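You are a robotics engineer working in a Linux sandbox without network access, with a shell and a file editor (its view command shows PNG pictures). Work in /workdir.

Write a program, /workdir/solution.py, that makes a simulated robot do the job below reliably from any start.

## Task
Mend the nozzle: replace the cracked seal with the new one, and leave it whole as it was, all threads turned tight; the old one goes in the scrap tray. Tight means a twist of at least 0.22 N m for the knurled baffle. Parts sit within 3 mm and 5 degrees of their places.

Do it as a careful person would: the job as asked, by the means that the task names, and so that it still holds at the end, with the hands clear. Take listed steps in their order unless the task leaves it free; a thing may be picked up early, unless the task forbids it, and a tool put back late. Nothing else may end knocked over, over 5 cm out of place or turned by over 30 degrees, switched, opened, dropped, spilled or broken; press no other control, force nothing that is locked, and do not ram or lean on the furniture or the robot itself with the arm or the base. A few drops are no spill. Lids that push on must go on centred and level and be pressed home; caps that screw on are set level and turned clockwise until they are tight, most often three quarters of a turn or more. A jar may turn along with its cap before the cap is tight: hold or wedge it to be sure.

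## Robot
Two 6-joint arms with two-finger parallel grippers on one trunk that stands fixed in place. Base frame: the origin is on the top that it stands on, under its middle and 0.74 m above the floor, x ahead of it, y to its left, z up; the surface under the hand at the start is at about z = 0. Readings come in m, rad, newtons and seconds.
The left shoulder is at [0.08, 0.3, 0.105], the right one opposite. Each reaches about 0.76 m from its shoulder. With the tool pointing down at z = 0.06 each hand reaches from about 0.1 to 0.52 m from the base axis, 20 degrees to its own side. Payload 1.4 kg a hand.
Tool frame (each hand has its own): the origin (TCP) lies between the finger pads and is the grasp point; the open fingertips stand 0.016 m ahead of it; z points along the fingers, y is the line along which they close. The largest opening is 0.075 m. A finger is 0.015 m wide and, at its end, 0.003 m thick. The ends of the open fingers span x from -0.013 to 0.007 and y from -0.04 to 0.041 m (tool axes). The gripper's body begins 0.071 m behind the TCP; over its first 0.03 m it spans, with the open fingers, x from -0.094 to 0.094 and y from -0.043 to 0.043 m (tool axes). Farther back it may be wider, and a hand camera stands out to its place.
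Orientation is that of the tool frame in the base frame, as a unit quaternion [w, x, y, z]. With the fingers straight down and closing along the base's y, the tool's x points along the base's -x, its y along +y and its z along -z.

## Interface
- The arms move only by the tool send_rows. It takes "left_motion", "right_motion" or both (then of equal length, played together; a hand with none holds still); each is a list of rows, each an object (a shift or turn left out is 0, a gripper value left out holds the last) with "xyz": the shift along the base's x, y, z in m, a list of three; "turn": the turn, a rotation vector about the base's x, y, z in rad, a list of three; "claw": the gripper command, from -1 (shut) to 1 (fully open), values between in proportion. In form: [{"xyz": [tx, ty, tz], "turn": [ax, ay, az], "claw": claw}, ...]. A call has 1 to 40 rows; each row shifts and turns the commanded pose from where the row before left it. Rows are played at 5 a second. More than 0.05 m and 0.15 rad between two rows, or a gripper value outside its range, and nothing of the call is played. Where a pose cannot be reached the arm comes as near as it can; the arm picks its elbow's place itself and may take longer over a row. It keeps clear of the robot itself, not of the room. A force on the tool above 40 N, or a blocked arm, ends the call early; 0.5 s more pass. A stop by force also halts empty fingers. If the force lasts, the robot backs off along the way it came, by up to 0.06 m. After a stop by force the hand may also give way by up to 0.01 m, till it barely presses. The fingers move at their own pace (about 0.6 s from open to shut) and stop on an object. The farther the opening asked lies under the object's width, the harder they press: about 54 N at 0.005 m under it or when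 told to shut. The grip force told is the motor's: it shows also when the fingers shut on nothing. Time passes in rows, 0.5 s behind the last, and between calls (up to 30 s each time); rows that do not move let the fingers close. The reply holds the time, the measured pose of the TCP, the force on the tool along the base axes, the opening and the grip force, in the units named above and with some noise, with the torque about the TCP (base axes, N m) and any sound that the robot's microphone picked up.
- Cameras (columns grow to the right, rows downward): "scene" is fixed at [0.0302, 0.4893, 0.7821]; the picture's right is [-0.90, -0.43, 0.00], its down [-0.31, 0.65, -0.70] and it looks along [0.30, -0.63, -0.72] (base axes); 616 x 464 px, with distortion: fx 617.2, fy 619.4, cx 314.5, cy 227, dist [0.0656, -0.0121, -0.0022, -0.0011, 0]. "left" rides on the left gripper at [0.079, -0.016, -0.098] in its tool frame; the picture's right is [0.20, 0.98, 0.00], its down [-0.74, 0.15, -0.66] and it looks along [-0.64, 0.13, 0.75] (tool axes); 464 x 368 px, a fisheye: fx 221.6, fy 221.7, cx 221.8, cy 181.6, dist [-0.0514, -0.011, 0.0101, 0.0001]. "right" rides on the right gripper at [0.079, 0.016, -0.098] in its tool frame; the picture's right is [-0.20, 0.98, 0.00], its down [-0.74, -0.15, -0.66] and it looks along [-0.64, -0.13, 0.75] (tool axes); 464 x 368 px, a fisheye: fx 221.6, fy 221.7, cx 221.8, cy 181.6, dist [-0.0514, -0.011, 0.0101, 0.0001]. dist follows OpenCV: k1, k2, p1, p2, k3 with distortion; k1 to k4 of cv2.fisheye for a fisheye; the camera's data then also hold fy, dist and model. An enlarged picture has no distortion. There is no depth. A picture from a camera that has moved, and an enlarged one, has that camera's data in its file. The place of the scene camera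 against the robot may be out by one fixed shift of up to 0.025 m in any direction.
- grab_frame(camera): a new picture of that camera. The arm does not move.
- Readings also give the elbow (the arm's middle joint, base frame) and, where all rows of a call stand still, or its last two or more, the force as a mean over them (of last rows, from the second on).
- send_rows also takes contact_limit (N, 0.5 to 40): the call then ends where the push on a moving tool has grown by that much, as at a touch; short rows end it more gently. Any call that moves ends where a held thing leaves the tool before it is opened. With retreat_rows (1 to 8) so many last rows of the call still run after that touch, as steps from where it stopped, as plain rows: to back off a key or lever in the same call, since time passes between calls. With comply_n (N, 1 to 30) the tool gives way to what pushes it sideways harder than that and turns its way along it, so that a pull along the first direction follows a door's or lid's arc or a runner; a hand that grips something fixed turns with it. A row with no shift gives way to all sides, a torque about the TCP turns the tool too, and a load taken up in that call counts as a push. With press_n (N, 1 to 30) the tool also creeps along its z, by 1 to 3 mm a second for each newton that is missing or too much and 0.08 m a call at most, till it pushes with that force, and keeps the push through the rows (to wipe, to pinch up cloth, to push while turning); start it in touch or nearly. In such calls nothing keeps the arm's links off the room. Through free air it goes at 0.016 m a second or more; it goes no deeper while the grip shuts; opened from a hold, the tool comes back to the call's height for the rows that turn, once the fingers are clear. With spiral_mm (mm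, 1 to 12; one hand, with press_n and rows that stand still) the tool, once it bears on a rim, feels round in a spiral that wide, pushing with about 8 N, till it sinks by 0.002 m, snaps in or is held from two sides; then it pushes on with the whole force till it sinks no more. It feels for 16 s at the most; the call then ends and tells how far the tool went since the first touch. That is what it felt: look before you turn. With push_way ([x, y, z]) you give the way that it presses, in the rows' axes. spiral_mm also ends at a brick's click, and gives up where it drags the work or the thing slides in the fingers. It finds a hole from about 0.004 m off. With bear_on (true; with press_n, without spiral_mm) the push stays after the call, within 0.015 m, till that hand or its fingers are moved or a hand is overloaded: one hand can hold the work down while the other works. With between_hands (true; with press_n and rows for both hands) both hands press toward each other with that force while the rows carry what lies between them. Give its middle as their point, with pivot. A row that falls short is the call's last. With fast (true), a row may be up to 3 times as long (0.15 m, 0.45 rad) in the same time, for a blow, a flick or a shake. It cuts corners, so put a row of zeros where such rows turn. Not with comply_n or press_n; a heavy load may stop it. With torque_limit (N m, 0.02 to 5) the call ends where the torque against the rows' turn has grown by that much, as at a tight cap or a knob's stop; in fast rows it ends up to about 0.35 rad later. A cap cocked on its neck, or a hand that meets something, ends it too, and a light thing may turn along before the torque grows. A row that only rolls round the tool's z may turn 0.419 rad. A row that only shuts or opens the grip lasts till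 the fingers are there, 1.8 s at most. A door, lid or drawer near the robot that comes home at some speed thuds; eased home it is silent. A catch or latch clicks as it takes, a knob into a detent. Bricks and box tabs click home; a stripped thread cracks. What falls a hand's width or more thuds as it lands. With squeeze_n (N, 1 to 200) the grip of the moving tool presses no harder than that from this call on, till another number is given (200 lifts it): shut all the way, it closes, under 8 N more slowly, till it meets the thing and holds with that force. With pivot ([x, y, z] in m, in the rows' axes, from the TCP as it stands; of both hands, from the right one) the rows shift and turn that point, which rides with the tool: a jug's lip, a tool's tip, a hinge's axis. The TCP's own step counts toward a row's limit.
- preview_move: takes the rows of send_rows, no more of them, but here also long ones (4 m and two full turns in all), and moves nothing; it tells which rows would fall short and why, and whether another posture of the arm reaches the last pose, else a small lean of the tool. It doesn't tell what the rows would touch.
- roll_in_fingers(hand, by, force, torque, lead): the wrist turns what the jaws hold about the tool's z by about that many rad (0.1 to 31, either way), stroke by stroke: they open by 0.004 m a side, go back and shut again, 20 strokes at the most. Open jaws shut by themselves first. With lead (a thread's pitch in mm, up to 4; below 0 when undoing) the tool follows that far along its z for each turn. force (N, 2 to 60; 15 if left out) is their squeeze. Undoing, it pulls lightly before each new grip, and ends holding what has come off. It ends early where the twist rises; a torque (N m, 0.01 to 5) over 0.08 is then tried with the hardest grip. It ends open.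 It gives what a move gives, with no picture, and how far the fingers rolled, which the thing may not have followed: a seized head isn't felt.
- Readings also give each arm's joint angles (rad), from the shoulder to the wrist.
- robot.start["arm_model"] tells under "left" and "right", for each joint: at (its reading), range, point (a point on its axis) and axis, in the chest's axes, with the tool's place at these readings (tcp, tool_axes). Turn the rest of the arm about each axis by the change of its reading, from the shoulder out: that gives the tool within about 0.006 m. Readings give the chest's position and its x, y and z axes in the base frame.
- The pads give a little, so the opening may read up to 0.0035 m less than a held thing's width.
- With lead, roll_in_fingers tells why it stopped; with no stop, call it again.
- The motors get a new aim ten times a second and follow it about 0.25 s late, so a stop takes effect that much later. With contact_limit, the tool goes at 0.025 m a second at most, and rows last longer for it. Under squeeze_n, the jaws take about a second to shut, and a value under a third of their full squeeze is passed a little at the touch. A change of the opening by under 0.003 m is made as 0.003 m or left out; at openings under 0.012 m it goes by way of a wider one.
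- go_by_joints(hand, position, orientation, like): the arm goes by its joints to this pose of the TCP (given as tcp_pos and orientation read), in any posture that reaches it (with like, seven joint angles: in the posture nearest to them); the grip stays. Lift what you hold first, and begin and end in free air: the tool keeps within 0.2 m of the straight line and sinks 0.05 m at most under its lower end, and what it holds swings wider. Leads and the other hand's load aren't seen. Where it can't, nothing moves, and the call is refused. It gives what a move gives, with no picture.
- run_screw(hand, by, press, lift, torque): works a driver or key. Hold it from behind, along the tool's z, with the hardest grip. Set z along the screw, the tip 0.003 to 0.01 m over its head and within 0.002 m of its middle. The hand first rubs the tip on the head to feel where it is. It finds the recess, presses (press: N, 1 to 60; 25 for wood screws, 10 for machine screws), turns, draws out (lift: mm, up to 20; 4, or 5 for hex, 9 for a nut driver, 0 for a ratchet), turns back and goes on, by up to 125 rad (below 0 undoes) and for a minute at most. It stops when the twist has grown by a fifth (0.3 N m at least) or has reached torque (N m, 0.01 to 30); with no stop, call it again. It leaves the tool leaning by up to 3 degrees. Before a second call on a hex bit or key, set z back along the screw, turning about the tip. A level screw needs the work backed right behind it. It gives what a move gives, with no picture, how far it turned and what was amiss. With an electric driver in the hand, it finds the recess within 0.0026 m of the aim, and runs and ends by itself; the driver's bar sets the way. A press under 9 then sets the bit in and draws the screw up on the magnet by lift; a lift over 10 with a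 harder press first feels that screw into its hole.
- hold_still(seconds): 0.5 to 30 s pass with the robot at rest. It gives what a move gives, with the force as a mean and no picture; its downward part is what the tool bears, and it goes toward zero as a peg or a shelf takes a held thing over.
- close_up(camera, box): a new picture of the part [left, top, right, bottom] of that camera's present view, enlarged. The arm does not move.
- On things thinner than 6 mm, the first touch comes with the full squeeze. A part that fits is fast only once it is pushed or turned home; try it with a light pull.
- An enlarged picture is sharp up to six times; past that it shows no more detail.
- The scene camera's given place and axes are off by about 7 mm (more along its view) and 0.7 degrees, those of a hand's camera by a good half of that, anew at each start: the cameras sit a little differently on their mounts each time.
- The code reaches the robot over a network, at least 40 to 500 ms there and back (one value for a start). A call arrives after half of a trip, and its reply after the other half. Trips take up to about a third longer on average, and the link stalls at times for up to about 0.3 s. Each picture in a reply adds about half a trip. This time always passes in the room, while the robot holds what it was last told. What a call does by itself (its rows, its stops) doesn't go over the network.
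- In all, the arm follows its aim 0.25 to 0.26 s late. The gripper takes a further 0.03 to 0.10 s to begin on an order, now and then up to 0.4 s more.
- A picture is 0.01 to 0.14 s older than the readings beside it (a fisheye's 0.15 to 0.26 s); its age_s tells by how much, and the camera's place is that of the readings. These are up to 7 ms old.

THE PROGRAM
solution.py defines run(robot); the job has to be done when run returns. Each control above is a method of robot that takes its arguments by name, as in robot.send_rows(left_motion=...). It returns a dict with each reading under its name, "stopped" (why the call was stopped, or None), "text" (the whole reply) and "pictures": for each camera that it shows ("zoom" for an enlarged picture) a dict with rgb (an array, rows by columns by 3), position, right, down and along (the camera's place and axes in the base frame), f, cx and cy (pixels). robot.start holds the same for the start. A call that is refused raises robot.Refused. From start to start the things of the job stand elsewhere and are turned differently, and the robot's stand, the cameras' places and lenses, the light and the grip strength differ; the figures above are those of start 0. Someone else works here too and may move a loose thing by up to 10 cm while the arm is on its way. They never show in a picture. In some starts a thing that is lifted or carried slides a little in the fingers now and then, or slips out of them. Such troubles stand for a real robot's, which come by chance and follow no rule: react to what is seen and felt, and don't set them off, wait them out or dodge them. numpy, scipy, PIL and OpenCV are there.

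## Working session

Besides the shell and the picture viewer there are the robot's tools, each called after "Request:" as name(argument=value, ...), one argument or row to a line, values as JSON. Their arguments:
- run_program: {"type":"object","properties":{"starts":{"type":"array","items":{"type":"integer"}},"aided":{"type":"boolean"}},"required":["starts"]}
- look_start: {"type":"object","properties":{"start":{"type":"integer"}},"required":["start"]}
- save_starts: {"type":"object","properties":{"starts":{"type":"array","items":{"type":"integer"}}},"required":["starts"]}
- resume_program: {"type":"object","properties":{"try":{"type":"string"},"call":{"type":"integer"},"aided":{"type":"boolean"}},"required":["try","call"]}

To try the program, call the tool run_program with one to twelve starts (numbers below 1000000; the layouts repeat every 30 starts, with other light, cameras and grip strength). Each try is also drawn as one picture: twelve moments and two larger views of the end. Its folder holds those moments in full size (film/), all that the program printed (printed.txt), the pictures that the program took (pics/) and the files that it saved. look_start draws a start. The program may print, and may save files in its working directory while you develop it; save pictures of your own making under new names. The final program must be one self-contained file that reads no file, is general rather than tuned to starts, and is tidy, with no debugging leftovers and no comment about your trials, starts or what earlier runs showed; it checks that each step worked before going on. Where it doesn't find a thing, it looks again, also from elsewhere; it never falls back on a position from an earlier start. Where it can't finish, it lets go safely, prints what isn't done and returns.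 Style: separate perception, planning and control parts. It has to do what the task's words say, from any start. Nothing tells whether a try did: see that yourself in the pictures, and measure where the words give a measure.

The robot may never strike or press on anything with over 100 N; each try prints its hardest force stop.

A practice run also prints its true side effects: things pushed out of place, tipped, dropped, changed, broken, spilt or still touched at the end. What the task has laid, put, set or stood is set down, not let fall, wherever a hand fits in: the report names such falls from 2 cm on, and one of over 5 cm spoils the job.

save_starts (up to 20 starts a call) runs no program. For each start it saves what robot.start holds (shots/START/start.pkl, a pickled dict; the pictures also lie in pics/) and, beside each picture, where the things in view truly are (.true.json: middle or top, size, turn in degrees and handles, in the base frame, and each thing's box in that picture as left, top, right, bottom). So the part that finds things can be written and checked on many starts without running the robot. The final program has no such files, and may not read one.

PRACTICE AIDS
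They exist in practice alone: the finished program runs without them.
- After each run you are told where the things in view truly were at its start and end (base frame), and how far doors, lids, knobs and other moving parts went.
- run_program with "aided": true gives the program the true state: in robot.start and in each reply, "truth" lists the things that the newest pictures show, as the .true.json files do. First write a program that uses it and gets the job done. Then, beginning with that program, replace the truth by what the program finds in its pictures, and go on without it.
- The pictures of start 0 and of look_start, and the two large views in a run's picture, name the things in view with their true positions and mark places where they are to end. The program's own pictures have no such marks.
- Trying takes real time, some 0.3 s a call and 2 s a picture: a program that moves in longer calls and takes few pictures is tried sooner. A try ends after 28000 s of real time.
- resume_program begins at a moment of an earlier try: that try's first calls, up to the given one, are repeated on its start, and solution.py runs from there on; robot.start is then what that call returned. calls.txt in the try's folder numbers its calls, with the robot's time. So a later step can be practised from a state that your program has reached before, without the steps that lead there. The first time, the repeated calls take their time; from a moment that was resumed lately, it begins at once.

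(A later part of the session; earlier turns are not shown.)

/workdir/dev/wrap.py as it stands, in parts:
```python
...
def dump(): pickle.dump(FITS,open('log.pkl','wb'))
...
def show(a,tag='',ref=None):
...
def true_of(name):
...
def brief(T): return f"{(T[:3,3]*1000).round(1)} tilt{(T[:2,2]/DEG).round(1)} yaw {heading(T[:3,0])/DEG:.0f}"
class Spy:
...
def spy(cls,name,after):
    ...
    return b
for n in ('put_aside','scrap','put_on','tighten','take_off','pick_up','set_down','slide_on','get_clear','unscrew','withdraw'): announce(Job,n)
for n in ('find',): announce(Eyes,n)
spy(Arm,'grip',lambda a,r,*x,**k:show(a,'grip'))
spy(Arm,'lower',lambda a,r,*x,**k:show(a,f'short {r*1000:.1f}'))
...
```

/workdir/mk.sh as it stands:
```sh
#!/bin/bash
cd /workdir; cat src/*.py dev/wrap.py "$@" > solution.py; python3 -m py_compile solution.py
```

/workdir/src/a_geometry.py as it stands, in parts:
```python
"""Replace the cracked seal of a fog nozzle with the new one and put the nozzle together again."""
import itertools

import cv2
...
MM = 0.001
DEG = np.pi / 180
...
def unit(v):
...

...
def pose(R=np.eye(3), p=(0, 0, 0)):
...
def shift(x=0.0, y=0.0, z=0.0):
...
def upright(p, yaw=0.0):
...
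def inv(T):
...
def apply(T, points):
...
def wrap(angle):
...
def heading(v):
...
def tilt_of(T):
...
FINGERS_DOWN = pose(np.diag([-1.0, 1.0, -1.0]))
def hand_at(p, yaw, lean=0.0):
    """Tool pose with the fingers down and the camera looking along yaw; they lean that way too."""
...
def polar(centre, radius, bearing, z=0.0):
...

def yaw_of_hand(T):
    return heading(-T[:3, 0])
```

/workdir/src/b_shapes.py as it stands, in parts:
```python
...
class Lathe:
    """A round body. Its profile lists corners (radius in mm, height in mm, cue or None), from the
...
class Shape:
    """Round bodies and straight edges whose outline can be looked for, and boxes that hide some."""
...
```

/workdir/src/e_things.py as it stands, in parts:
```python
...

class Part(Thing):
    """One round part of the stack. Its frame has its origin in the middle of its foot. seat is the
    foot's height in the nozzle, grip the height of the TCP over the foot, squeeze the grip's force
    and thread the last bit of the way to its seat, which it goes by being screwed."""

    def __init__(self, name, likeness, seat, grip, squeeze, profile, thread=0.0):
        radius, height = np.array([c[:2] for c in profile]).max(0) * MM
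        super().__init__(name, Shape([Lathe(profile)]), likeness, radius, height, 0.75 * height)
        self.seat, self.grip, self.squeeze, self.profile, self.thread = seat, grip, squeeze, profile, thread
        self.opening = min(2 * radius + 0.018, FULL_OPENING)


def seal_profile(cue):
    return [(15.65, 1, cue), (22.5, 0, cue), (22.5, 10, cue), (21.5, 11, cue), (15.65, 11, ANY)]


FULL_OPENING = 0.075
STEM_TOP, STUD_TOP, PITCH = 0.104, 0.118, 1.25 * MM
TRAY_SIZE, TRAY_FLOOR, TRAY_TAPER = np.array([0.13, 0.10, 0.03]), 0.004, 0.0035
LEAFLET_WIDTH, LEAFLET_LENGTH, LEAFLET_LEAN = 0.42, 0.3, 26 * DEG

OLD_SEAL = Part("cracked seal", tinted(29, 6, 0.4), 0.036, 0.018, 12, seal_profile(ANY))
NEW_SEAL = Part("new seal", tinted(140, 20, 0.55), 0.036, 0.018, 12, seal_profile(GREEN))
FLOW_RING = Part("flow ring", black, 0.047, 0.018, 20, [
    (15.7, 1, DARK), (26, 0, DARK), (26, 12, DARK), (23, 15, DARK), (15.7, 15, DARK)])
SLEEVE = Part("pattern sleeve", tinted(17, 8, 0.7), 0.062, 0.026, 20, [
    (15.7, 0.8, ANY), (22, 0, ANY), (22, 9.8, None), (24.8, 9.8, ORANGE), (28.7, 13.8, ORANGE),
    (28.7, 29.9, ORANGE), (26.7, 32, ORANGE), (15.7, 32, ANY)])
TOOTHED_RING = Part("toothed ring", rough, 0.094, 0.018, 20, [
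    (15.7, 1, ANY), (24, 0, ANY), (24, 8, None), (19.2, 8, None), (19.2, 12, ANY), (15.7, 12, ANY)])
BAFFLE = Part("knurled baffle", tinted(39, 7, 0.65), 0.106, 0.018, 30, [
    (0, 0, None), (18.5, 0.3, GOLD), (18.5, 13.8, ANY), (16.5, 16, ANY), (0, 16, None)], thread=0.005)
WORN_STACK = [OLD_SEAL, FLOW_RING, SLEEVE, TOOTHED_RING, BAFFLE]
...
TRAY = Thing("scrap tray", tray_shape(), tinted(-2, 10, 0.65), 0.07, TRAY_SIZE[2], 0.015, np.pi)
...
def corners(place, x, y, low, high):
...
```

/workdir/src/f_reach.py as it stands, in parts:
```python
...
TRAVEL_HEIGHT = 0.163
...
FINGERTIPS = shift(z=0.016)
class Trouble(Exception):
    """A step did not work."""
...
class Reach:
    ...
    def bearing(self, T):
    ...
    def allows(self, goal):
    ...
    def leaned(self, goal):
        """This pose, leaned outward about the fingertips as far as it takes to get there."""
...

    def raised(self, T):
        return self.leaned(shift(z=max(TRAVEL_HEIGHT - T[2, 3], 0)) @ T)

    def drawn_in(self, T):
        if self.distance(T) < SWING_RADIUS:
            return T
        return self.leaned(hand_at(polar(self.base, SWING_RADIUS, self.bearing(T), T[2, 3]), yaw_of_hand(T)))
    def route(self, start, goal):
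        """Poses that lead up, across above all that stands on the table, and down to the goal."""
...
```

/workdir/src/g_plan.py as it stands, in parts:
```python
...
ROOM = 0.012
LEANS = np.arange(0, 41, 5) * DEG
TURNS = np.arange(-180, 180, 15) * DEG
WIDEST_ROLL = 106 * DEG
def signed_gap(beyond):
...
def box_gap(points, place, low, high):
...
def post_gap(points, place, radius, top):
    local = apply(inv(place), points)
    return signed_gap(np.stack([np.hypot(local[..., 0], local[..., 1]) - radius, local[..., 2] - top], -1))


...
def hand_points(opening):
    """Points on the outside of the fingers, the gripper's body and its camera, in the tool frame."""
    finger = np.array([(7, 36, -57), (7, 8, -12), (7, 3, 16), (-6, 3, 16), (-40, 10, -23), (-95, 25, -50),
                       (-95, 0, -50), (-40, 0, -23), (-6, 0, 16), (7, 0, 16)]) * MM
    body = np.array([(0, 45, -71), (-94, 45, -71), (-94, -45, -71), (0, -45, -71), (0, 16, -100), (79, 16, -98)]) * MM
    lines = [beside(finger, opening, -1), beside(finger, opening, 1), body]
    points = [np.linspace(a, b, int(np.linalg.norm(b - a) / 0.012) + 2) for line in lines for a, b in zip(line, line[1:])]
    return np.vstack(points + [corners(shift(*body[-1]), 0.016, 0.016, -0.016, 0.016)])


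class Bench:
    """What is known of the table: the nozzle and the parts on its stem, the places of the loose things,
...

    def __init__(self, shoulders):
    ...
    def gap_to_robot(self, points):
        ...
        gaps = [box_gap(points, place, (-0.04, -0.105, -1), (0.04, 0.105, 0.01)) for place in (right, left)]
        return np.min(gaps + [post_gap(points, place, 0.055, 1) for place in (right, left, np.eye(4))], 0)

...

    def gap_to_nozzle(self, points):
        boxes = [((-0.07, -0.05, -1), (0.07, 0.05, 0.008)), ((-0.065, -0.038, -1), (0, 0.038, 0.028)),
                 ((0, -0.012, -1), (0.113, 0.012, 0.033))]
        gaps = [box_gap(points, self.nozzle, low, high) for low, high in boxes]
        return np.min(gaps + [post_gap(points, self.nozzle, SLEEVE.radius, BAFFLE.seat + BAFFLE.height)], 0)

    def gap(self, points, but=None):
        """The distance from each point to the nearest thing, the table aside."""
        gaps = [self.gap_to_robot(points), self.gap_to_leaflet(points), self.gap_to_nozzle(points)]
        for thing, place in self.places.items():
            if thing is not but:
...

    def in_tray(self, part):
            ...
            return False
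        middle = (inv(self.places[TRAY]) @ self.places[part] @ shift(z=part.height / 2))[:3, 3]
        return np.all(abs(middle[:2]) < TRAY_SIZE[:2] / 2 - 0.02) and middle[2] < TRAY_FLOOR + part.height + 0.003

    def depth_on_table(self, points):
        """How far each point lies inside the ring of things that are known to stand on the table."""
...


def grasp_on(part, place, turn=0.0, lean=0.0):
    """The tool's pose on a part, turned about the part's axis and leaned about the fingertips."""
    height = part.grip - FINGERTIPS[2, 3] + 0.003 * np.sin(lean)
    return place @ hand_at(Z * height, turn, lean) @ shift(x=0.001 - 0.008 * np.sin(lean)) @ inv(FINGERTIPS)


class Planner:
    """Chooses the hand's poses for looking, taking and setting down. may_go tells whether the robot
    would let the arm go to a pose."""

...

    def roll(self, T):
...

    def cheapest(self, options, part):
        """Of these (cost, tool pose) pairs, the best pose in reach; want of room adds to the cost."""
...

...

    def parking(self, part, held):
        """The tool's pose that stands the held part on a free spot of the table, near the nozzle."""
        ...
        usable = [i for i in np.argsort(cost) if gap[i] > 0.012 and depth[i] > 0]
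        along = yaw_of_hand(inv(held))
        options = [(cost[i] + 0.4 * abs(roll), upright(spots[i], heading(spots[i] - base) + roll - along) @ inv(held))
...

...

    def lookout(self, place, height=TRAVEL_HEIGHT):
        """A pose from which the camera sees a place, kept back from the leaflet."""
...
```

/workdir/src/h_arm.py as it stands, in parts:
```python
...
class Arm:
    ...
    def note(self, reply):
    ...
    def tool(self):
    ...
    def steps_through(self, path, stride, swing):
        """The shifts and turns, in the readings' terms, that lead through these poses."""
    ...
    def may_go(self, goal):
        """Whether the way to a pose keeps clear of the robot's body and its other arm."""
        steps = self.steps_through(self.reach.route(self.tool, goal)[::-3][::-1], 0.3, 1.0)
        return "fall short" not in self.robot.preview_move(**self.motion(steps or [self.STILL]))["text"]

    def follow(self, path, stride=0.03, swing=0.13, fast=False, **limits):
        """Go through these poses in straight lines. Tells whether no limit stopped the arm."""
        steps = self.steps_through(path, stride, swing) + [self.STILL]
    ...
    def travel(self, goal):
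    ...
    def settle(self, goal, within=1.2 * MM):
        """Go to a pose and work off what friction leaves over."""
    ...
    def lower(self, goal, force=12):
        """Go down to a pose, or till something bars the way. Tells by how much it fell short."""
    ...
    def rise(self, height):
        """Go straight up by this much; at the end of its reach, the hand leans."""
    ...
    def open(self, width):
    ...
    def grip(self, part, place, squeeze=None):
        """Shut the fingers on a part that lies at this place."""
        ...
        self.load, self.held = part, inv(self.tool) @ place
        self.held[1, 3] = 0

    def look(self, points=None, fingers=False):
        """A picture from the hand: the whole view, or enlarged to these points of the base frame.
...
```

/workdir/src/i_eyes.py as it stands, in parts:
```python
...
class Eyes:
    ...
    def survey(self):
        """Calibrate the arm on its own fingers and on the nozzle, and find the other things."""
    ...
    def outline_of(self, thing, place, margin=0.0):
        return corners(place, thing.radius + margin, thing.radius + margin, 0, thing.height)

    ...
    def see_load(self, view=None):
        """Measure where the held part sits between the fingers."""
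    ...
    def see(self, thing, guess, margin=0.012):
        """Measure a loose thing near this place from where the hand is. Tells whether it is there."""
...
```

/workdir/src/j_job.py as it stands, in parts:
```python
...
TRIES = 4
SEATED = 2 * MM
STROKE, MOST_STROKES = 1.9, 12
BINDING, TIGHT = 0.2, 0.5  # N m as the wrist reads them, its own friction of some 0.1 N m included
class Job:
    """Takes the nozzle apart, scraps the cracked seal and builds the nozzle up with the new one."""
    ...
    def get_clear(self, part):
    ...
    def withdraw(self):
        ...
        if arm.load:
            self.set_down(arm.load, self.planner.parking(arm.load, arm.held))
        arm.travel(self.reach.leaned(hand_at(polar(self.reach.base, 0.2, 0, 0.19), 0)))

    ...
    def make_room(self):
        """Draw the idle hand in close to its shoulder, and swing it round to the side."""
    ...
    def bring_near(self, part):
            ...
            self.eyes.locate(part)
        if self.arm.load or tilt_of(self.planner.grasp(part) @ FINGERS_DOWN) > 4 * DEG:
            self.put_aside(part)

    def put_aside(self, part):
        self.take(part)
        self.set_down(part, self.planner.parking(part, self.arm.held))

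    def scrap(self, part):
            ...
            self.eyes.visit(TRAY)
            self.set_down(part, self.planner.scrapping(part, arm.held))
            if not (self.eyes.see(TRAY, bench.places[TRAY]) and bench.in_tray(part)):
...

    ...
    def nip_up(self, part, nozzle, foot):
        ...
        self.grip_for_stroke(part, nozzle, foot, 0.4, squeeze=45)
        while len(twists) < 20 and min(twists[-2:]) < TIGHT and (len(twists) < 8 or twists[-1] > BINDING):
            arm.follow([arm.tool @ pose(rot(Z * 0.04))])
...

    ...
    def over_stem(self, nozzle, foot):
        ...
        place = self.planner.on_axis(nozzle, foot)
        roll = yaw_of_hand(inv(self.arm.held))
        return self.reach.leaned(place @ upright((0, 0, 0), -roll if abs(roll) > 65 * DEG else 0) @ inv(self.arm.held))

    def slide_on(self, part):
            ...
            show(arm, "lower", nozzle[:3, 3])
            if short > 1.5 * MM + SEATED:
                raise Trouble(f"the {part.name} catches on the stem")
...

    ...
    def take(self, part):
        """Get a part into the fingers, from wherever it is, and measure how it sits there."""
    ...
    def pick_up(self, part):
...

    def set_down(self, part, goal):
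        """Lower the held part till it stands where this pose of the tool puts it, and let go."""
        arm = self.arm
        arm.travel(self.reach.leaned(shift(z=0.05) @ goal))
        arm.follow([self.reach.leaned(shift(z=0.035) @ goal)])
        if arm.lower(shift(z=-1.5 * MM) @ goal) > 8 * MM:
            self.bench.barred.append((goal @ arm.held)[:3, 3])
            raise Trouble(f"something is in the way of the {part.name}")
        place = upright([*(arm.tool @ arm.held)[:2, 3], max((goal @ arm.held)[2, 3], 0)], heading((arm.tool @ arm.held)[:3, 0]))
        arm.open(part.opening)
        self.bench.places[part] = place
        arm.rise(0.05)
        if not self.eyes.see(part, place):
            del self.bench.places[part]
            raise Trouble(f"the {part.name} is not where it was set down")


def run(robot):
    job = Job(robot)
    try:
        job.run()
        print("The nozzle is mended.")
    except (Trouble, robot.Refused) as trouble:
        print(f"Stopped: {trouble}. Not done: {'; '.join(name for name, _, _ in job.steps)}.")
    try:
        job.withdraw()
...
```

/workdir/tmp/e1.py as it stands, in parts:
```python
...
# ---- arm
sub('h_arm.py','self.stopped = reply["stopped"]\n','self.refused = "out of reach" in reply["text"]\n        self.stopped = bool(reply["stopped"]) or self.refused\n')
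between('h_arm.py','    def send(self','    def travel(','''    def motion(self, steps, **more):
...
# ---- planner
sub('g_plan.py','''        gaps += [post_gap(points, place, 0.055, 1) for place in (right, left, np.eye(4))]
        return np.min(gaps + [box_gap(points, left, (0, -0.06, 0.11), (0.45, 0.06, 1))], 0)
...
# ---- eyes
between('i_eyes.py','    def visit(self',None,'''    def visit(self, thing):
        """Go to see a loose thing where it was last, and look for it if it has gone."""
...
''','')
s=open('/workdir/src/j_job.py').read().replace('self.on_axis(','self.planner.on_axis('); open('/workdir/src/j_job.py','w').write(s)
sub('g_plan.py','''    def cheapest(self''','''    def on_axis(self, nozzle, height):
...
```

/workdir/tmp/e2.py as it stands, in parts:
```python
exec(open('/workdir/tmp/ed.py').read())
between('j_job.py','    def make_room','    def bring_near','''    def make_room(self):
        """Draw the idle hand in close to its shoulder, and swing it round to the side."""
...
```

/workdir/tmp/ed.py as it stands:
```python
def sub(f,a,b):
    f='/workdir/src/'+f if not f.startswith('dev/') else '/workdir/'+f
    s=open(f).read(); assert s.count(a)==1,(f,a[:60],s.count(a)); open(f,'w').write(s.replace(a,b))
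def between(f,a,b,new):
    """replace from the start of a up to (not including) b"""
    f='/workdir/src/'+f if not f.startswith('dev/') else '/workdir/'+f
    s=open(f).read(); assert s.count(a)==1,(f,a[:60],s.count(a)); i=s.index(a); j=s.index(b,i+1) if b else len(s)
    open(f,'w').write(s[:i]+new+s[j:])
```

```bash
cd /workdir && cat > tmp/e.py <<'E'
exec(open('/workdir/tmp/ed.py').read())
sub('a_geometry.py','import itertools\n','import heapq\nimport itertools\n')
sub('a_geometry.py','''def yaw_of_hand(T):
    return heading(-T[:3, 0])
''','''def yaw_of_hand(T):
    return heading(np.cross(T[:3, 1], Z))


def lean_on(held):
    """How far the hand leans from the axis of a part that has this pose in the tool frame."""
    return np.arctan2(-held[0, 2], -held[2, 2])
''')
between('e_things.py','class Part(Thing):','def seal_profile','''class Part(Thing):
    """One round part of the stack. Its frame has its origin in the middle of its foot. seat is the
    foot's height in the nozzle, squeeze the force that it is gripped with, and thread the last bit
    of the way to its seat, which it goes by being screwed. It is gripped at its waist."""

    def __init__(self, name, likeness, seat, squeeze, profile, thread=0.0):
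        self.corners = np.array([c[:2] for c in profile]) * MM
        radius, height = self.corners.max(0)
        super().__init__(name, Shape([Lathe(profile)]), likeness, radius, height, 0.75 * height)
        self.seat, self.squeeze, self.profile, self.thread = seat, squeeze, profile, thread
        self.waist = self.corners[self.corners[:, 0] == radius, 1].mean()
        self.opening = min(2 * radius + 0.018, FULL_OPENING)

    def middle(self, place):
        return apply(place, Z * self.height / 2)

    def lowest(self, place):
        return place[2, 3] + (self.corners @ [-np.sin(tilt_of(place)), place[2, 2]]).min()

    def resting(self, turned, spot):
        """The part's pose when it is turned so and has its middle over a spot that it rests on."""
        place = pose(turned[:3, :3], spot) @ shift(z=-self.height / 2)
        return shift(z=spot[2] - self.lowest(place)) @ place

    def turned_over(self, place):
        return place @ shift(z=self.height) @ FINGERS_DOWN


''')
s=open('/workdir/src/e_things.py').read()
for a in ('0.018, 12, seal','0.018, 20, [','0.026, 20, [','0.018, 30, ['): s=s.replace(', '+a,', '+a[7:])
open('/workdir/src/e_things.py','w').write(s)
sub('f_reach.py','''    def raised(self, T):
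        return self.leaned(shift(z=max(TRAVEL_HEIGHT - T[2, 3], 0)) @ T)
''','''    def raised(self, T):
        """The pose above this one at the height for travel; a strong lean is given up there."""
        T = shift(z=max(TRAVEL_HEIGHT - T[2, 3], 0)) @ T
        strong = tilt_of(T @ FINGERS_DOWN) > 20 * DEG and not self.allows(T)
        return self.leaned(hand_at(T[:3, 3], yaw_of_hand(T)) if strong else T)
''')
sub('g_plan.py','LEANS = np.arange(0, 41, 5) * DEG\n','LEANS = np.arange(-180, 180, 5) * DEG\nSTRONGEST_LEAN = 56 * DEG\n')
sub('g_plan.py','''    return signed_gap(np.stack([np.hypot(local[..., 0], local[..., 1]) - radius, local[..., 2] - top], -1))''',
'''    return signed_gap(np.stack([np.hypot(local[..., 0], local[..., 1]) - radius, abs(local[..., 2] - top / 2) - top / 2], -1))''')
between('g_plan.py','    body = np.array([(0, 45','    lines = [','''    body = np.array([(20, 45, -71), (-94, 45, -71), (-94, -45, -71), (20, -45, -71), (20, 16, -110), (88, 16, -92),
                     (88, 30, -92), (102, 30, -108), (102, 2, -108), (88, 2, -92)]) * MM
''')
between('g_plan.py','    points = [np.linspace(a, b, int(','class Bench','''    return np.vstack([np.linspace(a, b, int(np.linalg.norm(b - a) / 0.012) + 2)
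                      for line in lines for a, b in zip(line, line[1:])])


''')
sub('g_plan.py','post_gap(points, place, 0.055, 1)','post_gap(points, place, 0.06, 1)')
between('g_plan.py','    def gap_to_nozzle','    def gap(self','''    def gap_to_nozzle(self, points):
        boxes = [((-0.07, -0.05, -1), (0.07, 0.05, 0.006)), ((0, -0.012, -1), (0.113, 0.012, 0.033)),
                 ((-0.065, -0.038, -1), (-0.055, 0.038, 0.022)),
                 ((-0.06, -0.038, -1), (0, -0.028, 0.028)), ((-0.06, 0.028, -1), (0, 0.038, 0.028))]
        posts = [(0.027, 0.036), (0.015, STEM_TOP), (0.004, STUD_TOP)]
        posts += [(part.radius, part.seat + part.height) for part in self.stack]
        return np.min([box_gap(points, self.nozzle, *box) for box in boxes]
                      + [post_gap(points, self.nozzle, *post) for post in posts], 0)

''')
between('g_plan.py','        middle = (inv(self.places[TRAY])','    def depth_on_table','''        place = inv(self.places[TRAY]) @ self.places[part]
        return np.all(abs(part.middle(place)[:2]) < TRAY_SIZE[:2] / 2 - 0.01) and part.lowest(place) < TRAY_FLOOR + 0.008

''')
between('g_plan.py','def grasp_on','class Planner','''def grasp_on(part, place, turn=0.0, lean=0.0):
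    """The tool's pose on a part, turned about the part's axis and leaned about the line that the fingers
    close along. The fingertips reach past the part's waist, but stay above what it rests on."""
    tips = place @ hand_at(Z * part.waist, turn, lean) @ shift(0.001, 0, 0.01)
    too_low = part.lowest(place) + 2 * MM - (tips[2, 3] - 0.007 * abs(tips[2, 0]))
    return shift(z=max(too_low, 0)) @ tips @ inv(FINGERTIPS)


''')
between('g_plan.py','    def cheapest','    def parking','''    def cheapest(self, options, part, floor):
        """Of these (cost, tool pose) pairs, the best pose in reach; want of room adds to the cost."""
        hand, asked = hand_points(part.opening), 0
        body, way_down = hand[:, 2] < -0.02, Z * np.array([0, 0.02, 0.05, 0.09])[:, None, None]
        queue = sorted((cost, False, k, T) for k, (cost, T) in enumerate(options))
        while queue and asked < 60:
            cost, measured, k, T = heapq.heappop(queue)
            if not measured:
                points = apply(T, hand)
                if self.roll(T) < WIDEST_ROLL and points[body, 2].min() > floor + 3 * MM:
                    room = self.bench.gap(points + way_down, but=part).min()
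                    if room > -3 * MM:
                        heapq.heappush(queue, (cost + 200 * max(ROOM - room, 0), True, k, T))
            elif self.reach.allows(T) and self.reach.allows(shift(z=0.015) @ T):
                asked += 1
                if self.may_go(T):
                    return T
        raise Trouble(f"there is no room for the hand with the {part.name}")

    def grasp(self, part):
        """How to take a loose part: from its top as nearly as can be, and as the hand held it before."""
        place, options = self.bench.places[part], []
        for turn, lean in itertools.product(TURNS, LEANS):
            T = grasp_on(part, place, turn, lean)
            tilt = tilt_of(T @ FINGERS_DOWN)
            if tilt < STRONGEST_LEAN and abs(T[2, 1]) < 0.17:
                options.append((4 * abs(lean) + tilt + 0.4 * abs(turn) + 0.3 * self.roll(T), T))
        return self.cheapest(options, part, min(part.lowest(place), 0.008))

    def laying(self, part, held, spots):
        """The tool's pose that rests the held part, as nearly upright as can be, on one of these (cost, spot)."""
        options = []
        for yaw, lean in itertools.product(TURNS[::2], [lean_on(held), *LEANS]):
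            if abs(lean) < STRONGEST_LEAN:
                T = part.resting(hand_at(np.zeros(3), yaw, lean) @ held, np.zeros(3)) @ inv(held)
                options += [(cost + 6 * abs(lean - lean_on(held)) + 0.4 * abs(wrap(yaw - heading(spot - self.reach.base))),
                             pose(T[:3, :3], T[:3, 3] + spot)) for cost, spot in spots]
        return self.cheapest(options, part, spots[0][1][2])

''')
between('g_plan.py','        along = yaw_of_hand(inv(held))','    def lookout','''        if not usable:
            raise Trouble(f"there is no free spot for the {part.name}")
        return self.laying(part, held, [(cost[i], spots[i]) for i in usable[:40] + usable[40:400:8]])

    def scrapping(self, part, held):
        """The tool's pose that lays the held part in the tray."""
        return self.laying(part, held, [(10 * abs(x), apply(self.bench.places[TRAY], (x, 0, TRAY_FLOOR))) for x in (-0.02, 0, 0.02)])

''')
sub('h_arm.py','''        steps = self.steps_through(self.reach.route(self.tool, goal)[::-3][::-1], 0.3, 1.0)
''','''        try:
            steps = self.steps_through(self.reach.route(self.tool, goal)[::-3][::-1], 0.3, 1.0)
        except Trouble:
            return False
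''')
sub('h_arm.py','''        self.held[1, 3] = 0
''','''        self.held[1, 3] -= part.middle(self.held)[1]
''')
between('j_job.py','    def set_down','def run(robot)','''    def set_down(self, part, goal):
        """Lower the held part till it rests where this pose of the tool puts it, and let go. If it comes
        down on its rim, it is rolled on, held lightly, till it will fall on to its foot."""
        arm, place = self.arm, goal @ self.arm.held
        back = unit(place[:3, 2] * [1, 1, 0]) * part.radius * max(tilt_of(place) - TIPPING, 0)
        start = shift(*back) @ goal
        arm.travel(self.reach.leaned(shift(z=0.05) @ start))
        arm.follow([self.reach.leaned(shift(z=0.035) @ start)])
        if arm.lower(shift(z=-0.008 if back.any() else -0.003) @ start) > 0.02:
            self.bench.barred.append(part.middle(place))
            raise Trouble(f"something is in the way of the {part.name}")
        if back.any():
            arm.grip(part, arm.tool @ arm.held, squeeze=LIGHT_SQUEEZE)
            show(arm, "roll from")
            arm.follow([shift(*(-back - Z * 2 * MM)) @ arm.tool], stride=0.003)
            show(arm, "roll to")
        spot = np.r_[part.middle(arm.tool @ arm.held)[:2], part.lowest(place)]
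        arm.open(part.opening)
        arm.rise(0.05)
        guess = part.resting(upright(spot, heading(place[:3, 0])), spot)
        if not self.eyes.see(part, guess, 0.012 + 0.012 * np.sin(tilt_of(place))):
            raise Trouble(f"the {part.name} is not where it was set down")


''')
sub('j_job.py','SEATED = 2 * MM\n','SEATED = 3 * MM\nTIPPING, LIGHT_SQUEEZE = 50 * DEG, 3\n')
sub('j_job.py','if short > 1.5 * MM + SEATED:','if short > 1.5 * MM + SEATED:')
sub('j_job.py','''        while len(twists) < 20 and min(twists[-2:]) < TIGHT and (len(twists) < 8 or twists[-1] > BINDING):''',
'''        while len(twists) < 20 and min(twists[-2:]) < TIGHT and (len(twists) < 8 or max(twists) > 1.5 * BINDING):''')
sub('j_job.py','roll = yaw_of_hand(inv(self.arm.held))','roll = yaw_of_hand(inv(self.arm.held))')
sub('i_eyes.py','''        return corners(place, thing.radius + margin, thing.radius + margin, 0, thing.height)''',
'''        return corners(place, thing.radius + margin, thing.radius + margin, -margin / 2, thing.height + margin / 2)''')
E
python3 tmp/e.py && grep -n "Part(" src/e_things.py | cut -c1-110
cat > dev/t5.py <<'E'
LIMIT[0]=3000
def truly(name):
    t=TRUTH[name]; return t['tilt']
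def shots(job,part,place):
    a=job.arm
    for h,back in ((.163,.02),(.09,0),(.045,0)):
        b=job.reach.bearing(place); a.travel(job.reach.leaned(hand_at(polar(place[:3,3],-back,b,h),b))) if h>.1 else a.follow([job.reach.leaned(hand_at(polar(place[:3,3],0,b,h),b))])
        job.eyes.see(part,place,.02); place=job.bench.places.get(part,place)
def flip(job,part):
    a=job.arm; b=job.bench
    b.places[part]=part.turned_over(b.places[part]); see,sl=job.eyes.see,job.eyes.see_load
    job.eyes.see=lambda *x,**k:True; job.pick_up(part)
    goal=job.planner.parking(part,a.held); note('plan lean_on',lean_on(a.held)/DEG,'tool',brief(goal@FINGERS_DOWN),'tilt',tilt_of(goal@a.held)/DEG)
    job.set_down(part,goal); job.eyes.see=see
    a.look(); t=TRUTH[part.name]; note('>>>> flipped?',true_of(part.name))
    if t['tilt']<170: return False
    place=part.resting(FINGERS_DOWN,np.array([*t['centre'][:2],0])); shots(job,part,place); b.places.setdefault(part,place)
    job.take(part)
    goal=job.planner.parking(part,a.held); note('plan lean_on',lean_on(a.held)/DEG,'tool',brief(goal@FINGERS_DOWN),'tilt',tilt_of(goal@a.held)/DEG)
    job.set_down(part,goal); note('>>>> upright?',true_of(part.name)); shots(job,part,b.places[part])
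def run(robot):
    job=Job(Spy(robot)); job.make_room(); job.eyes.survey()
    try:
      for part in [NEW_SEAL]+WORN_STACK[:0:-1]:
        try:
            job.put_aside(part); flip(job,part)
        except Trouble as e: note('>>>> trouble',e); job.get_clear(part)
    finally: dump()
E
./mk.sh dev/t5.py
```

```text
14:class Part(Thing):
51:OLD_SEAL = Part("cracked seal", tinted(29, 6, 0.4), 0.036, 12, seal_profile(ANY))
52:NEW_SEAL = Part("new seal", tinted(140, 20, 0.55), 0.036, 12, seal_profile(GREEN))
53:FLOW_RING = Part("flow ring", black, 0.047, 20, [
55:SLEEVE = Part("pattern sleeve", tinted(17, 8, 0.7), 0.062, 20, [
58:TOOTHED_RING = Part("toothed ring", rough, 0.094, 20, [
60:BAFFLE = Part("knurled baffle", tinted(39, 7, 0.65), 0.106, 30, [
```

Request:
run_program(
  starts=[25,3],
  aided=true,
)

```text
start 25: the program ran to its end; ended at 480 s after 268 calls; force stops 0; side effects: nz teeth on the floor; nz flow is still touched; picture: runs/025_start25/film.png
truly, at the start (base frame, m): new seal middle [0.331, -0.258, 0.006], turned -111.0 degrees; flow ring middle [0.315, -0.131, 0.054], turned -45.0 degrees; pattern sleeve middle [0.315, -0.131, 0.078], turned -45.0 degrees; toothed ring middle [0.315, -0.131, 0.1], turned -45.0 degrees; knurled baffle middle [0.315, -0.131, 0.114], turned -45.0 degrees; cracked seal middle [0.315, -0.131, 0.042], turned -45.0 degrees; scrap tray top [0.488, -0.297, 0.004], turned -45.0 degrees; scrap tray middle [0.488, -0.297, 0.015], turned -45.0 degrees; leaflet middle [0.598, 0.048, 0.133], turned -44.0 degrees
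truly, at the end (base frame, m): new seal middle [0.213, -0.276, 0.006], turned -63.0 degrees; flow ring middle [0.216, -0.207, 0.14], turned -48.0 degrees; pattern sleeve middle [0.207, -0.162, 0.016], turned 179.0 degrees; knurled baffle middle [0.182, -0.117, 0.008], turned -73.0 degrees; cracked seal middle [0.315, -0.131, 0.042], turned -45.0 degrees; scrap tray top [0.488, -0.297, 0.004], turned -45.0 degrees; scrap tray middle [0.488, -0.297, 0.015], turned -45.0 degrees

start 3: the program crashed; ended at 426 s after 216 calls; force stops 0; side effects: none; picture: runs/025_start3/film.png
truly, at the start (base frame, m): new seal middle [0.161, 0.118, 0.006], turned 2.0 degrees; flow ring middle [0.315, -0.131, 0.054], turned -45.0 degrees; pattern sleeve middle [0.315, -0.131, 0.078], turned -45.0 degrees; toothed ring middle [0.315, -0.131, 0.1], turned -45.0 degrees; knurled baffle middle [0.315, -0.131, 0.114], turned -45.0 degrees; cracked seal middle [0.315, -0.131, 0.042], turned -45.0 degrees; scrap tray top [0.488, -0.297, 0.004], turned -45.0 degrees; scrap tray middle [0.488, -0.297, 0.015], turned -45.0 degrees; leaflet middle [0.476, -0.007, 0.133], turned -43.0 degrees
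truly, at the end (base frame, m): new seal middle [0.155, -0.229, 0.006], turned 21.0 degrees; flow ring middle [0.315, -0.131, 0.054], turned -44.0 degrees; pattern sleeve middle [0.315, -0.132, 0.078], turned -44.0 degrees; toothed ring middle [0.157, -0.137, 0.023], turned -30.0 degrees; knurled baffle middle [0.221, -0.281, 0.008], turned -116.0 degrees; cracked seal middle [0.315, -0.131, 0.041], turned -44.0 degrees; scrap tray top [0.488, -0.297, 0.004], turned -45.0 degrees; leaflet middle [0.476, -0.007, 0.133], turned -43.0 degrees; scrap tray middle [0.488, -0.297, 0.015], turned -45.0 degrees
Traceback (most recent call last):
  File "solution.py", line 1673, in run
    job.put_aside(part); flip(job,part)
                         ~~~~^^^^^^^^^^
  File "solution.py", line 1658, in flip
    b.places[part]=part.turned_over(b.places[part]); see,sl=job.eyes.see,job.eyes.see_load
                                    ~~~~~~~~^^^^^^
KeyError: <<run_path>.Part object at 0x7f974b85c550>
```

```bash
cd /workdir && for s in 25 3; do grep -h ">>>>\|plan lean\|roll " runs/025_start$s/dev.txt | cut -c1-170; echo; done
```

```text
[ 63  111.1] plan lean_on -129.54603601732293 tool [ 265.3 -288.    26.9] tilt[36.8  0. ] yaw -0 tilt 89.54606571583452
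[ 70  127.9] roll from  p[ 246.4 -286.5   21.2] tilt[-37.6   0.6] yaw -0.7 f[-1.4  1.1  7.4] tq[-0.16 -0.36 -0.1 ] gap 43.0 gf 6.3
[ 71  129.9] roll to    p[ 264.8 -287.5   17.9] tilt[-36.7   0. ] yaw -0.2 f[-8.8  0.7  9.5] tq[-0.17 -0.87 -0.06] gap 43.2 gf 4.9
[ 74  133.3] >>>> flipped? true[ 275. -290.    0.] yaw -45.0 tilt 180
[ 97  156.0] plan lean_on -130.36805363483387 tool [ 263.1 -288.1   26.6] tilt[36.8  0. ] yaw -0 tilt 90.36805072323955
[102  167.3] roll from  p[ 240.4 -287.6   24.8] tilt[-38.6   0.4] yaw -0.4 f[0.  0.5 3.7] tq[-0.08  0.1  -0.02] gap 44.5 gf 6.4
[103  169.3] roll to    p[ 256.7 -287.4   23.2] tilt[-38.3   0.5] yaw -0.6 f[-5.   1.4  4.3] tq[-0.05 -0.37  0.  ] gap 44.5 gf 5.9
[106  172.7] >>>> trouble the new seal is not where it was set down
[174  326.8] plan lean_on -129.89072687709046 tool [ 172.8 -123.7   24.8] tilt[16.4 28.5] yaw 60 tilt 94.89071710963424
[180  340.3] roll from  p[ 164.  -139.4   18.2] tilt[-16.6 -29. ] yaw 60.1 f[1.1 1.6 8.8] tq[-0.05  0.08 -0.02] gap 35.7 gf 6.3
[181  342.1] roll to    p[ 169.9 -130.1   18. ] tilt[-16.9 -29.6] yaw 60.4 f[-4.4 -6.3  7. ] tq[-0.05  0.03  0.  ] gap 35.7 gf 6.4
[184  345.6] >>>> flipped? true[ 166. -144.   -8.] yaw -29.0 tilt 90
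[213  387.1] plan lean_on -129.92495246029358 tool [ 162.3 -121.1   29.1] tilt[18.4 31.9] yaw 60 tilt 89.92495359305576
[219  400.5] roll from  p[ 151.  -144.8   29.8] tilt[-19.2 -34.1] yaw 59.8 f[ 4.   5.1 12.1] tq[-0.19 -0.39  0.08] gap 46.2 gf 6.6
[220  402.6] roll to    p[ 154.1 -131.9   30.3] tilt[-20.6 -34. ] yaw 59.2 f[-3.9 -7.2  8.6] tq[-0.13 -0.26 -0.03] gap 46.2 gf 6.4
[223  406.1] >>>> flipped? true[ 148. -150.   -5.] yaw -31.0 tilt 90
[251  448.5] plan lean_on -129.6214716475257 tool [ 253.1 -300.    33.3] tilt[36.8  0. ] yaw -0 tilt 89.62147222159952
[252  452.4] >>>> trouble the pattern sleeve is not between the fingers
[267  475.9] >>>> trouble something is in the way of the flow ring

[ 74  131.6] plan lean_on -129.1991686092344 tool [ 174.3 -121.2   26.6] tilt[16.4 28.5] yaw 60 tilt 94.1991685336755
[ 81  146.7] roll from  p[ 163.4 -139.3   17.6] tilt[-16.7 -28.9] yaw 60.2 f[-2.6 -5.   9.8] tq[ 0.02  0.1  -0.02] gap 43.2 gf 4.6
[ 82  148.7] roll to    p[ 170.6 -127.    17.5] tilt[-17.  -29.6] yaw 60.2 f[-5.7 -8.8  8.4] tq[-0.01  0.07 -0.02] gap 43.2 gf 3.5
[ 85  152.2] >>>> flipped? true[ 167. -138.   -5.] yaw -30.0 tilt 90
[150  298.7] plan lean_on -129.64935495453628 tool [ 262.3 -288.    24. ] tilt[32.9 -0. ] yaw 0 tilt 94.64935244309173
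[156  314.6] roll from  p[ 242.6 -288.    19.2] tilt[-34.1  -0.4] yaw 0.3 f[ 0.4 -0.2  6.3] tq[ 0.    0.09 -0.01] gap 35.7 gf 6.2
[157  316.4] roll to    p[ 257.1 -287.6   16.7] tilt[-33.8  -0.4] yaw 0.0 f[-8.5 -0.3  5.4] tq[0.04 0.01 0.  ] gap 35.7 gf 6.1
[160  319.9] >>>> flipped? true[ 246. -286.   -4.] yaw -91.0 tilt 90
[188  362.1] plan lean_on -129.80099052963806 tool [ 251.5 -324.    29.3] tilt[36.8  0. ] yaw -0 tilt 89.80099055590657
[193  379.4] >>>> trouble something is in the way of the toothed ring
[203  402.4] >>>> trouble the fingers did not get hold of the pattern sleeve
[213  420.6] roll from  p[ 149.9 -143.8   18.2] tilt[-17.  -29.2] yaw 60.0 f[0.2 0.8 6.1] tq[-0.11  0.17  0.05] gap 46.2 gf 5.3 stops so far: 1
[214  422.8] roll to    p[ 160.5 -127.2   17.8] tilt[-17.  -28.9] yaw 59.8 f[-4.7 -6.3  7.4] tq[-0.05  0.02  0.01] gap 46.2 gf 5.4 stops so far: 1
```

```bash
cd /workdir && cat > tmp/e.py <<'E'
exec(open('/workdir/tmp/ed.py').read())
between('g_plan.py','    def grasp(self, part)','    def parking','''    def grasp(self, part, place, turns=TURNS):
        """How to take a loose part: from its top as nearly as can be, and as the hand held it before."""
        options = []
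        for turn, lean in itertools.product(turns, LEANS):
            T = grasp_on(part, place, turn, lean)
            tilt = tilt_of(T @ FINGERS_DOWN)
            if tilt < STRONGEST_LEAN and abs(T[2, 1]) < 0.17:
                options.append((8 * abs(lean) + tilt + 0.3 * self.roll(T) + 0.4 * abs(turn) * (place[2, 2] > 0.99), T))
        return self.cheapest(options, part, min(part.lowest(place), 0.008))

    def laying(self, part, held, spots):
        """The tool's pose that rests the held part on one of these (cost, spot): on its foot if the hand can
        lean so far, else squarely on its rim, else on its top. It may come down on a face edge first."""
        options, square = [], wrap(lean_on(held) + np.arange(4) * np.pi / 2)
        for lean in (lean for lean in [*square, *LEANS] if abs(lean) < STRONGEST_LEAN):
            place = part.resting(hand_at(np.zeros(3), 0, lean) @ held, np.zeros(3))
            quarters = round(tilt_of(place) / (np.pi / 2))
            askew = abs(tilt_of(place) - quarters * np.pi / 2)
            if askew < (6 if quarters == 1 else 42) * DEG:
                for yaw, (cost, spot) in itertools.product(TURNS[::2], spots):
                    roll = abs(wrap(yaw - heading(spot - self.reach.base)))
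                    if roll < WIDEST_ROLL:
                        options.append((cost + 8 * quarters + 6 * askew + 0.4 * roll, upright(spot, yaw) @ place @ inv(held)))
        return self.cheapest(options, part, spots[0][1][2])

''')
between('j_job.py','    def set_down','def run(robot)','''    def rest(self, part, goal):
        """Lower the held part till it rests where this pose of the tool puts it. Returns its pose."""
        arm = self.arm
        arm.travel(self.reach.leaned(shift(z=0.05) @ goal))
        arm.follow([self.reach.leaned(shift(z=0.035) @ goal)])
        if arm.lower(shift(z=-4 * MM) @ goal) > 0.02:
            self.bench.barred.append(part.middle(goal @ arm.held))
            raise Trouble(f"something is in the way of the {part.name}")
        return arm.tool @ arm.held

    def regrip(self, part, goal):
        """Stand the held part on its rim and take it anew from nearer its top. The fingers stay round it
        meanwhile, so that it cannot roll away."""
        arm, planned = self.arm, goal @ self.arm.held
        try:
            grasp = self.planner.grasp(part, planned, [yaw_of_hand(inv(arm.held))])
        except Trouble:
            self.bench.barred.append(part.middle(planned))
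            raise
        place = self.rest(part, goal)
        grasp = shift(*(part.middle(place) - part.middle(planned))) @ grasp
        arm.open(2 * part.radius + 0.012)
        arm.follow([grasp], swing=0.1)
        arm.settle(grasp, within=2 * MM)
        arm.grip(part, place)
        arm.rise(0.04)
        self.eyes.see_load()

    def set_down(self, part, plan):
        """Set the held part down as this method of the planner chooses, let go and see where it stands."""
        arm = self.arm
        goal = plan(part, arm.held)
        while abs((goal @ arm.held)[2, 2]) < 0.5:
            self.regrip(part, goal)
            goal = plan(part, arm.held)
        place = self.rest(part, goal)
        arm.open(part.opening)
        arm.rise(0.05)
        flat = upright(np.zeros(3), heading(place[:3, 0])) @ (FINGERS_DOWN if place[2, 2] < 0 else np.eye(4))
        guess = part.resting(flat, np.r_[part.middle(place)[:2], part.lowest(place) + 1.5 * MM])
        if not self.eyes.see(part, guess, 0.012 + 0.012 * np.sin(tilt_of(place))):
            raise Trouble(f"the {part.name} is not where it was set down")


''')
s=open('/workdir/src/j_job.py').read()
s=s.replace('self.planner.parking(arm.load, arm.held))','self.planner.parking)').replace('self.planner.parking(part, self.arm.held))','self.planner.parking)').replace('self.planner.scrapping(part, arm.held))','self.planner.scrapping)')
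s=s.replace('self.planner.grasp(part) @','self.planner.grasp(part, self.bench.places[part]) @').replace('self.planner.grasp(part)','self.planner.grasp(part, bench.places[part])')
s=s.replace('TIPPING, LIGHT_SQUEEZE = 50 * DEG, 3\n','')
open('/workdir/src/j_job.py','w').write(s)
sub('dev/wrap.py',"'set_down','slide_on'","'set_down','regrip','slide_on'")
sub('dev/wrap.py',"spy(Arm,'grip'","""_cheap=Planner.cheapest
def cheap(self,options,part,floor):
    t=time.process_time(); T=_cheap(self,options,part,floor); t=time.process_time()-t
    if t>1.5 or tilt_of(T@FINGERS_DOWN)>.3: note(f'   plan {len(options)} cpu {t:.1f}',brief(T@FINGERS_DOWN))
    return T
Planner.cheapest=cheap
spy(Arm,'grip'""")
E
python3 tmp/e.py
cat > dev/t5.py <<'E'
LIMIT[0]=3000
def shots(job,part,place):
    a=job.arm
    for h,back in ((.163,.02),(.09,0),(.045,0)):
        b=job.reach.bearing(place); a.travel(job.reach.leaned(hand_at(polar(place[:3,3],-back,b,h),b))) if h>.1 else a.follow([job.reach.leaned(hand_at(polar(place[:3,3],0,b,h),b))])
        job.eyes.see(part,place,.02); place=job.bench.places.get(part,place)
def flip(job,part):
    a=job.arm; b=job.bench
    b.places[part]=part.turned_over(b.places[part]); see,sl=job.eyes.see,job.eyes.see_load
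    job.eyes.see=lambda *x,**k:True; job.eyes.see_load=lambda:a.look(job.eyes.outline_of(part,a.tool@a.held,.01))
    try: job.pick_up(part); job.set_down(part,job.planner.parking)
    finally: job.eyes.see,job.eyes.see_load=see,sl
    a.look(); t=TRUTH[part.name]; note('>>>> flipped?',true_of(part.name))
    if t['tilt']<170: raise RuntimeError
    place=part.resting(FINGERS_DOWN,np.array([*t['centre'][:2],0])); shots(job,part,place); b.places.setdefault(part,place)
    job.put_aside(part); note('>>>> upright?',true_of(part.name)); shots(job,part,b.places[part])
def run(robot):
    job=Job(Spy(robot)); job.make_room(); job.eyes.survey()
    try:
      for part in [NEW_SEAL]+WORN_STACK[:0:-1]:
        job.put_aside(part); flip(job,part)
    except Exception as e: note('>>>> trouble',repr(e))
    finally: dump()
E
./mk.sh dev/t5.py
```

```text
(no output)
```

Request:
run_program(
  starts=[14,2,9],
  aided=true,
)

```text
start 14: the program ran to its end; ended at 149 s after 86 calls; force stops 1, the hardest at 61 N; side effects: none; picture: runs/026_start14/film.png
truly, at the start (base frame, m): new seal middle [0.368, -0.246, 0.006], turned -36.0 degrees; flow ring middle [0.315, -0.131, 0.054], turned -45.0 degrees; pattern sleeve middle [0.315, -0.131, 0.078], turned -45.0 degrees; toothed ring middle [0.315, -0.131, 0.1], turned -45.0 degrees; knurled baffle middle [0.315, -0.131, 0.114], turned -45.0 degrees; cracked seal middle [0.315, -0.131, 0.042], turned -45.0 degrees; scrap tray top [0.488, -0.297, 0.004], turned -45.0 degrees; scrap tray middle [0.488, -0.297, 0.015], turned -45.0 degrees; leaflet middle [0.507, 0.064, 0.133], turned -65.0 degrees
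truly, at the end (base frame, m): new seal middle [0.222, -0.037, 0.023], turned -30.0 degrees; flow ring middle [0.315, -0.131, 0.054], turned -45.0 degrees; pattern sleeve middle [0.315, -0.131, 0.078], turned -45.0 degrees; toothed ring middle [0.315, -0.131, 0.1], turned -45.0 degrees; knurled baffle middle [0.315, -0.131, 0.114], turned -45.0 degrees; cracked seal middle [0.315, -0.131, 0.042], turned -45.0 degrees; scrap tray top [0.488, -0.297, 0.004], turned -45.0 degrees; leaflet middle [0.507, 0.064, 0.133], turned -65.0 degrees; scrap tray middle [0.488, -0.297, 0.015], turned -45.0 degrees

start 2: the program ran to its end; ended at 129 s after 72 calls; force stops 1, the hardest at 55 N; side effects: none; picture: runs/026_start2/film.png
truly, at the start (base frame, m): new seal middle [0.267, 0.148, 0.006], turned -107.0 degrees; flow ring middle [0.28, -0.065, 0.054], turned -90.0 degrees; pattern sleeve middle [0.28, -0.065, 0.078], turned -90.0 degrees; toothed ring middle [0.28, -0.065, 0.1], turned -90.0 degrees; knurled baffle middle [0.28, -0.065, 0.114], turned -90.0 degrees; cracked seal middle [0.28, -0.065, 0.042], turned -90.0 degrees; scrap tray top [0.285, -0.305, 0.004], turned -90.0 degrees; scrap tray middle [0.285, -0.305, 0.015], turned -90.0 degrees; leaflet middle [0.501, 0.031, 0.133], turned -101.0 degrees
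truly, at the end (base frame, m): new seal middle [0.164, -0.123, 0.022], turned 180.0 degrees; flow ring middle [0.28, -0.065, 0.054], turned -90.0 degrees; pattern sleeve middle [0.28, -0.065, 0.078], turned -90.0 degrees; toothed ring middle [0.28, -0.065, 0.1], turned -90.0 degrees; knurled baffle middle [0.28, -0.065, 0.114], turned -90.0 degrees; cracked seal middle [0.28, -0.065, 0.042], turned -90.0 degrees; scrap tray middle [0.285, -0.305, 0.015], turned -90.0 degrees; leaflet middle [0.501, 0.031, 0.133], turned -101.0 degrees; gauge rest middle [0.325, 0.8, 0.01], turned -90.0 degrees

start 9: the program ran to its end; ended at 128 s after 66 calls; force stops 0; side effects: nz seal is still touched; picture: runs/026_start9/film.png
truly, at the start (base frame, m): new seal middle [0.115, -0.064, 0.006], turned 129.0 degrees; flow ring middle [0.23, -0.115, 0.054], turned -90.0 degrees; pattern sleeve middle [0.23, -0.115, 0.078], turned -90.0 degrees; toothed ring middle [0.23, -0.115, 0.1], turned -90.0 degrees; knurled baffle middle [0.23, -0.115, 0.114], turned -90.0 degrees; cracked seal middle [0.23, -0.115, 0.042], turned -90.0 degrees; scrap tray top [0.235, -0.355, 0.004], turned -90.0 degrees; scrap tray middle [0.235, -0.355, 0.015], turned -90.0 degrees; leaflet middle [0.514, -0.057, 0.133], turned -106.0 degrees
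truly, at the end (base frame, m): new seal middle [0.213, 0.011, 0.022], turned -122.0 degrees; flow ring middle [0.23, -0.115, 0.054], turned -90.0 degrees; pattern sleeve middle [0.23, -0.115, 0.078], turned -90.0 degrees; toothed ring middle [0.23, -0.115, 0.1], turned -90.0 degrees; knurled baffle middle [0.23, -0.115, 0.114], turned -90.0 degrees; cracked seal middle [0.23, -0.115, 0.042], turned -90.0 degrees; leaflet middle [0.514, -0.057, 0.133], turned -106.0 degrees; gauge rest middle [0.275, 0.75, 0.01], turned -90.0 degrees; scrap tray middle [0.235, -0.355, 0.015], turned -90.0 degrees; inlet strainer middle [0.185, 0.89, 0.015], turned -90.0 degrees
```

```bash
cd /workdir && for s in 14 2 9; do grep -h ">>>>\|plan .*cpu [1-9]\|!!" runs/026_start$s/dev.txt | cut -c1-150; echo; done
```

```text
[ 86  148.8] !! regrip the arm was stopped on its way
[ 86  148.8] !! set_down the arm was stopped on its way
[ 86  148.8] >>>> trouble Trouble('the arm was stopped on its way')

[ 72  129.2] !! regrip the arm was stopped on its way
[ 72  129.2] !! set_down the arm was stopped on its way
[ 72  129.2] >>>> trouble Trouble('the arm was stopped on its way')

[ 57  102.7]    plan 7005 cpu 4.3 [195.1  17.2  28.3] tilt[-32.   18.5] yaw 150
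[ 66  128.2] !! regrip a place is out of the arm's reach
[ 66  128.2] !! set_down a place is out of the arm's reach
[ 66  128.2] >>>> trouble Trouble("a place is out of the arm's reach")
```

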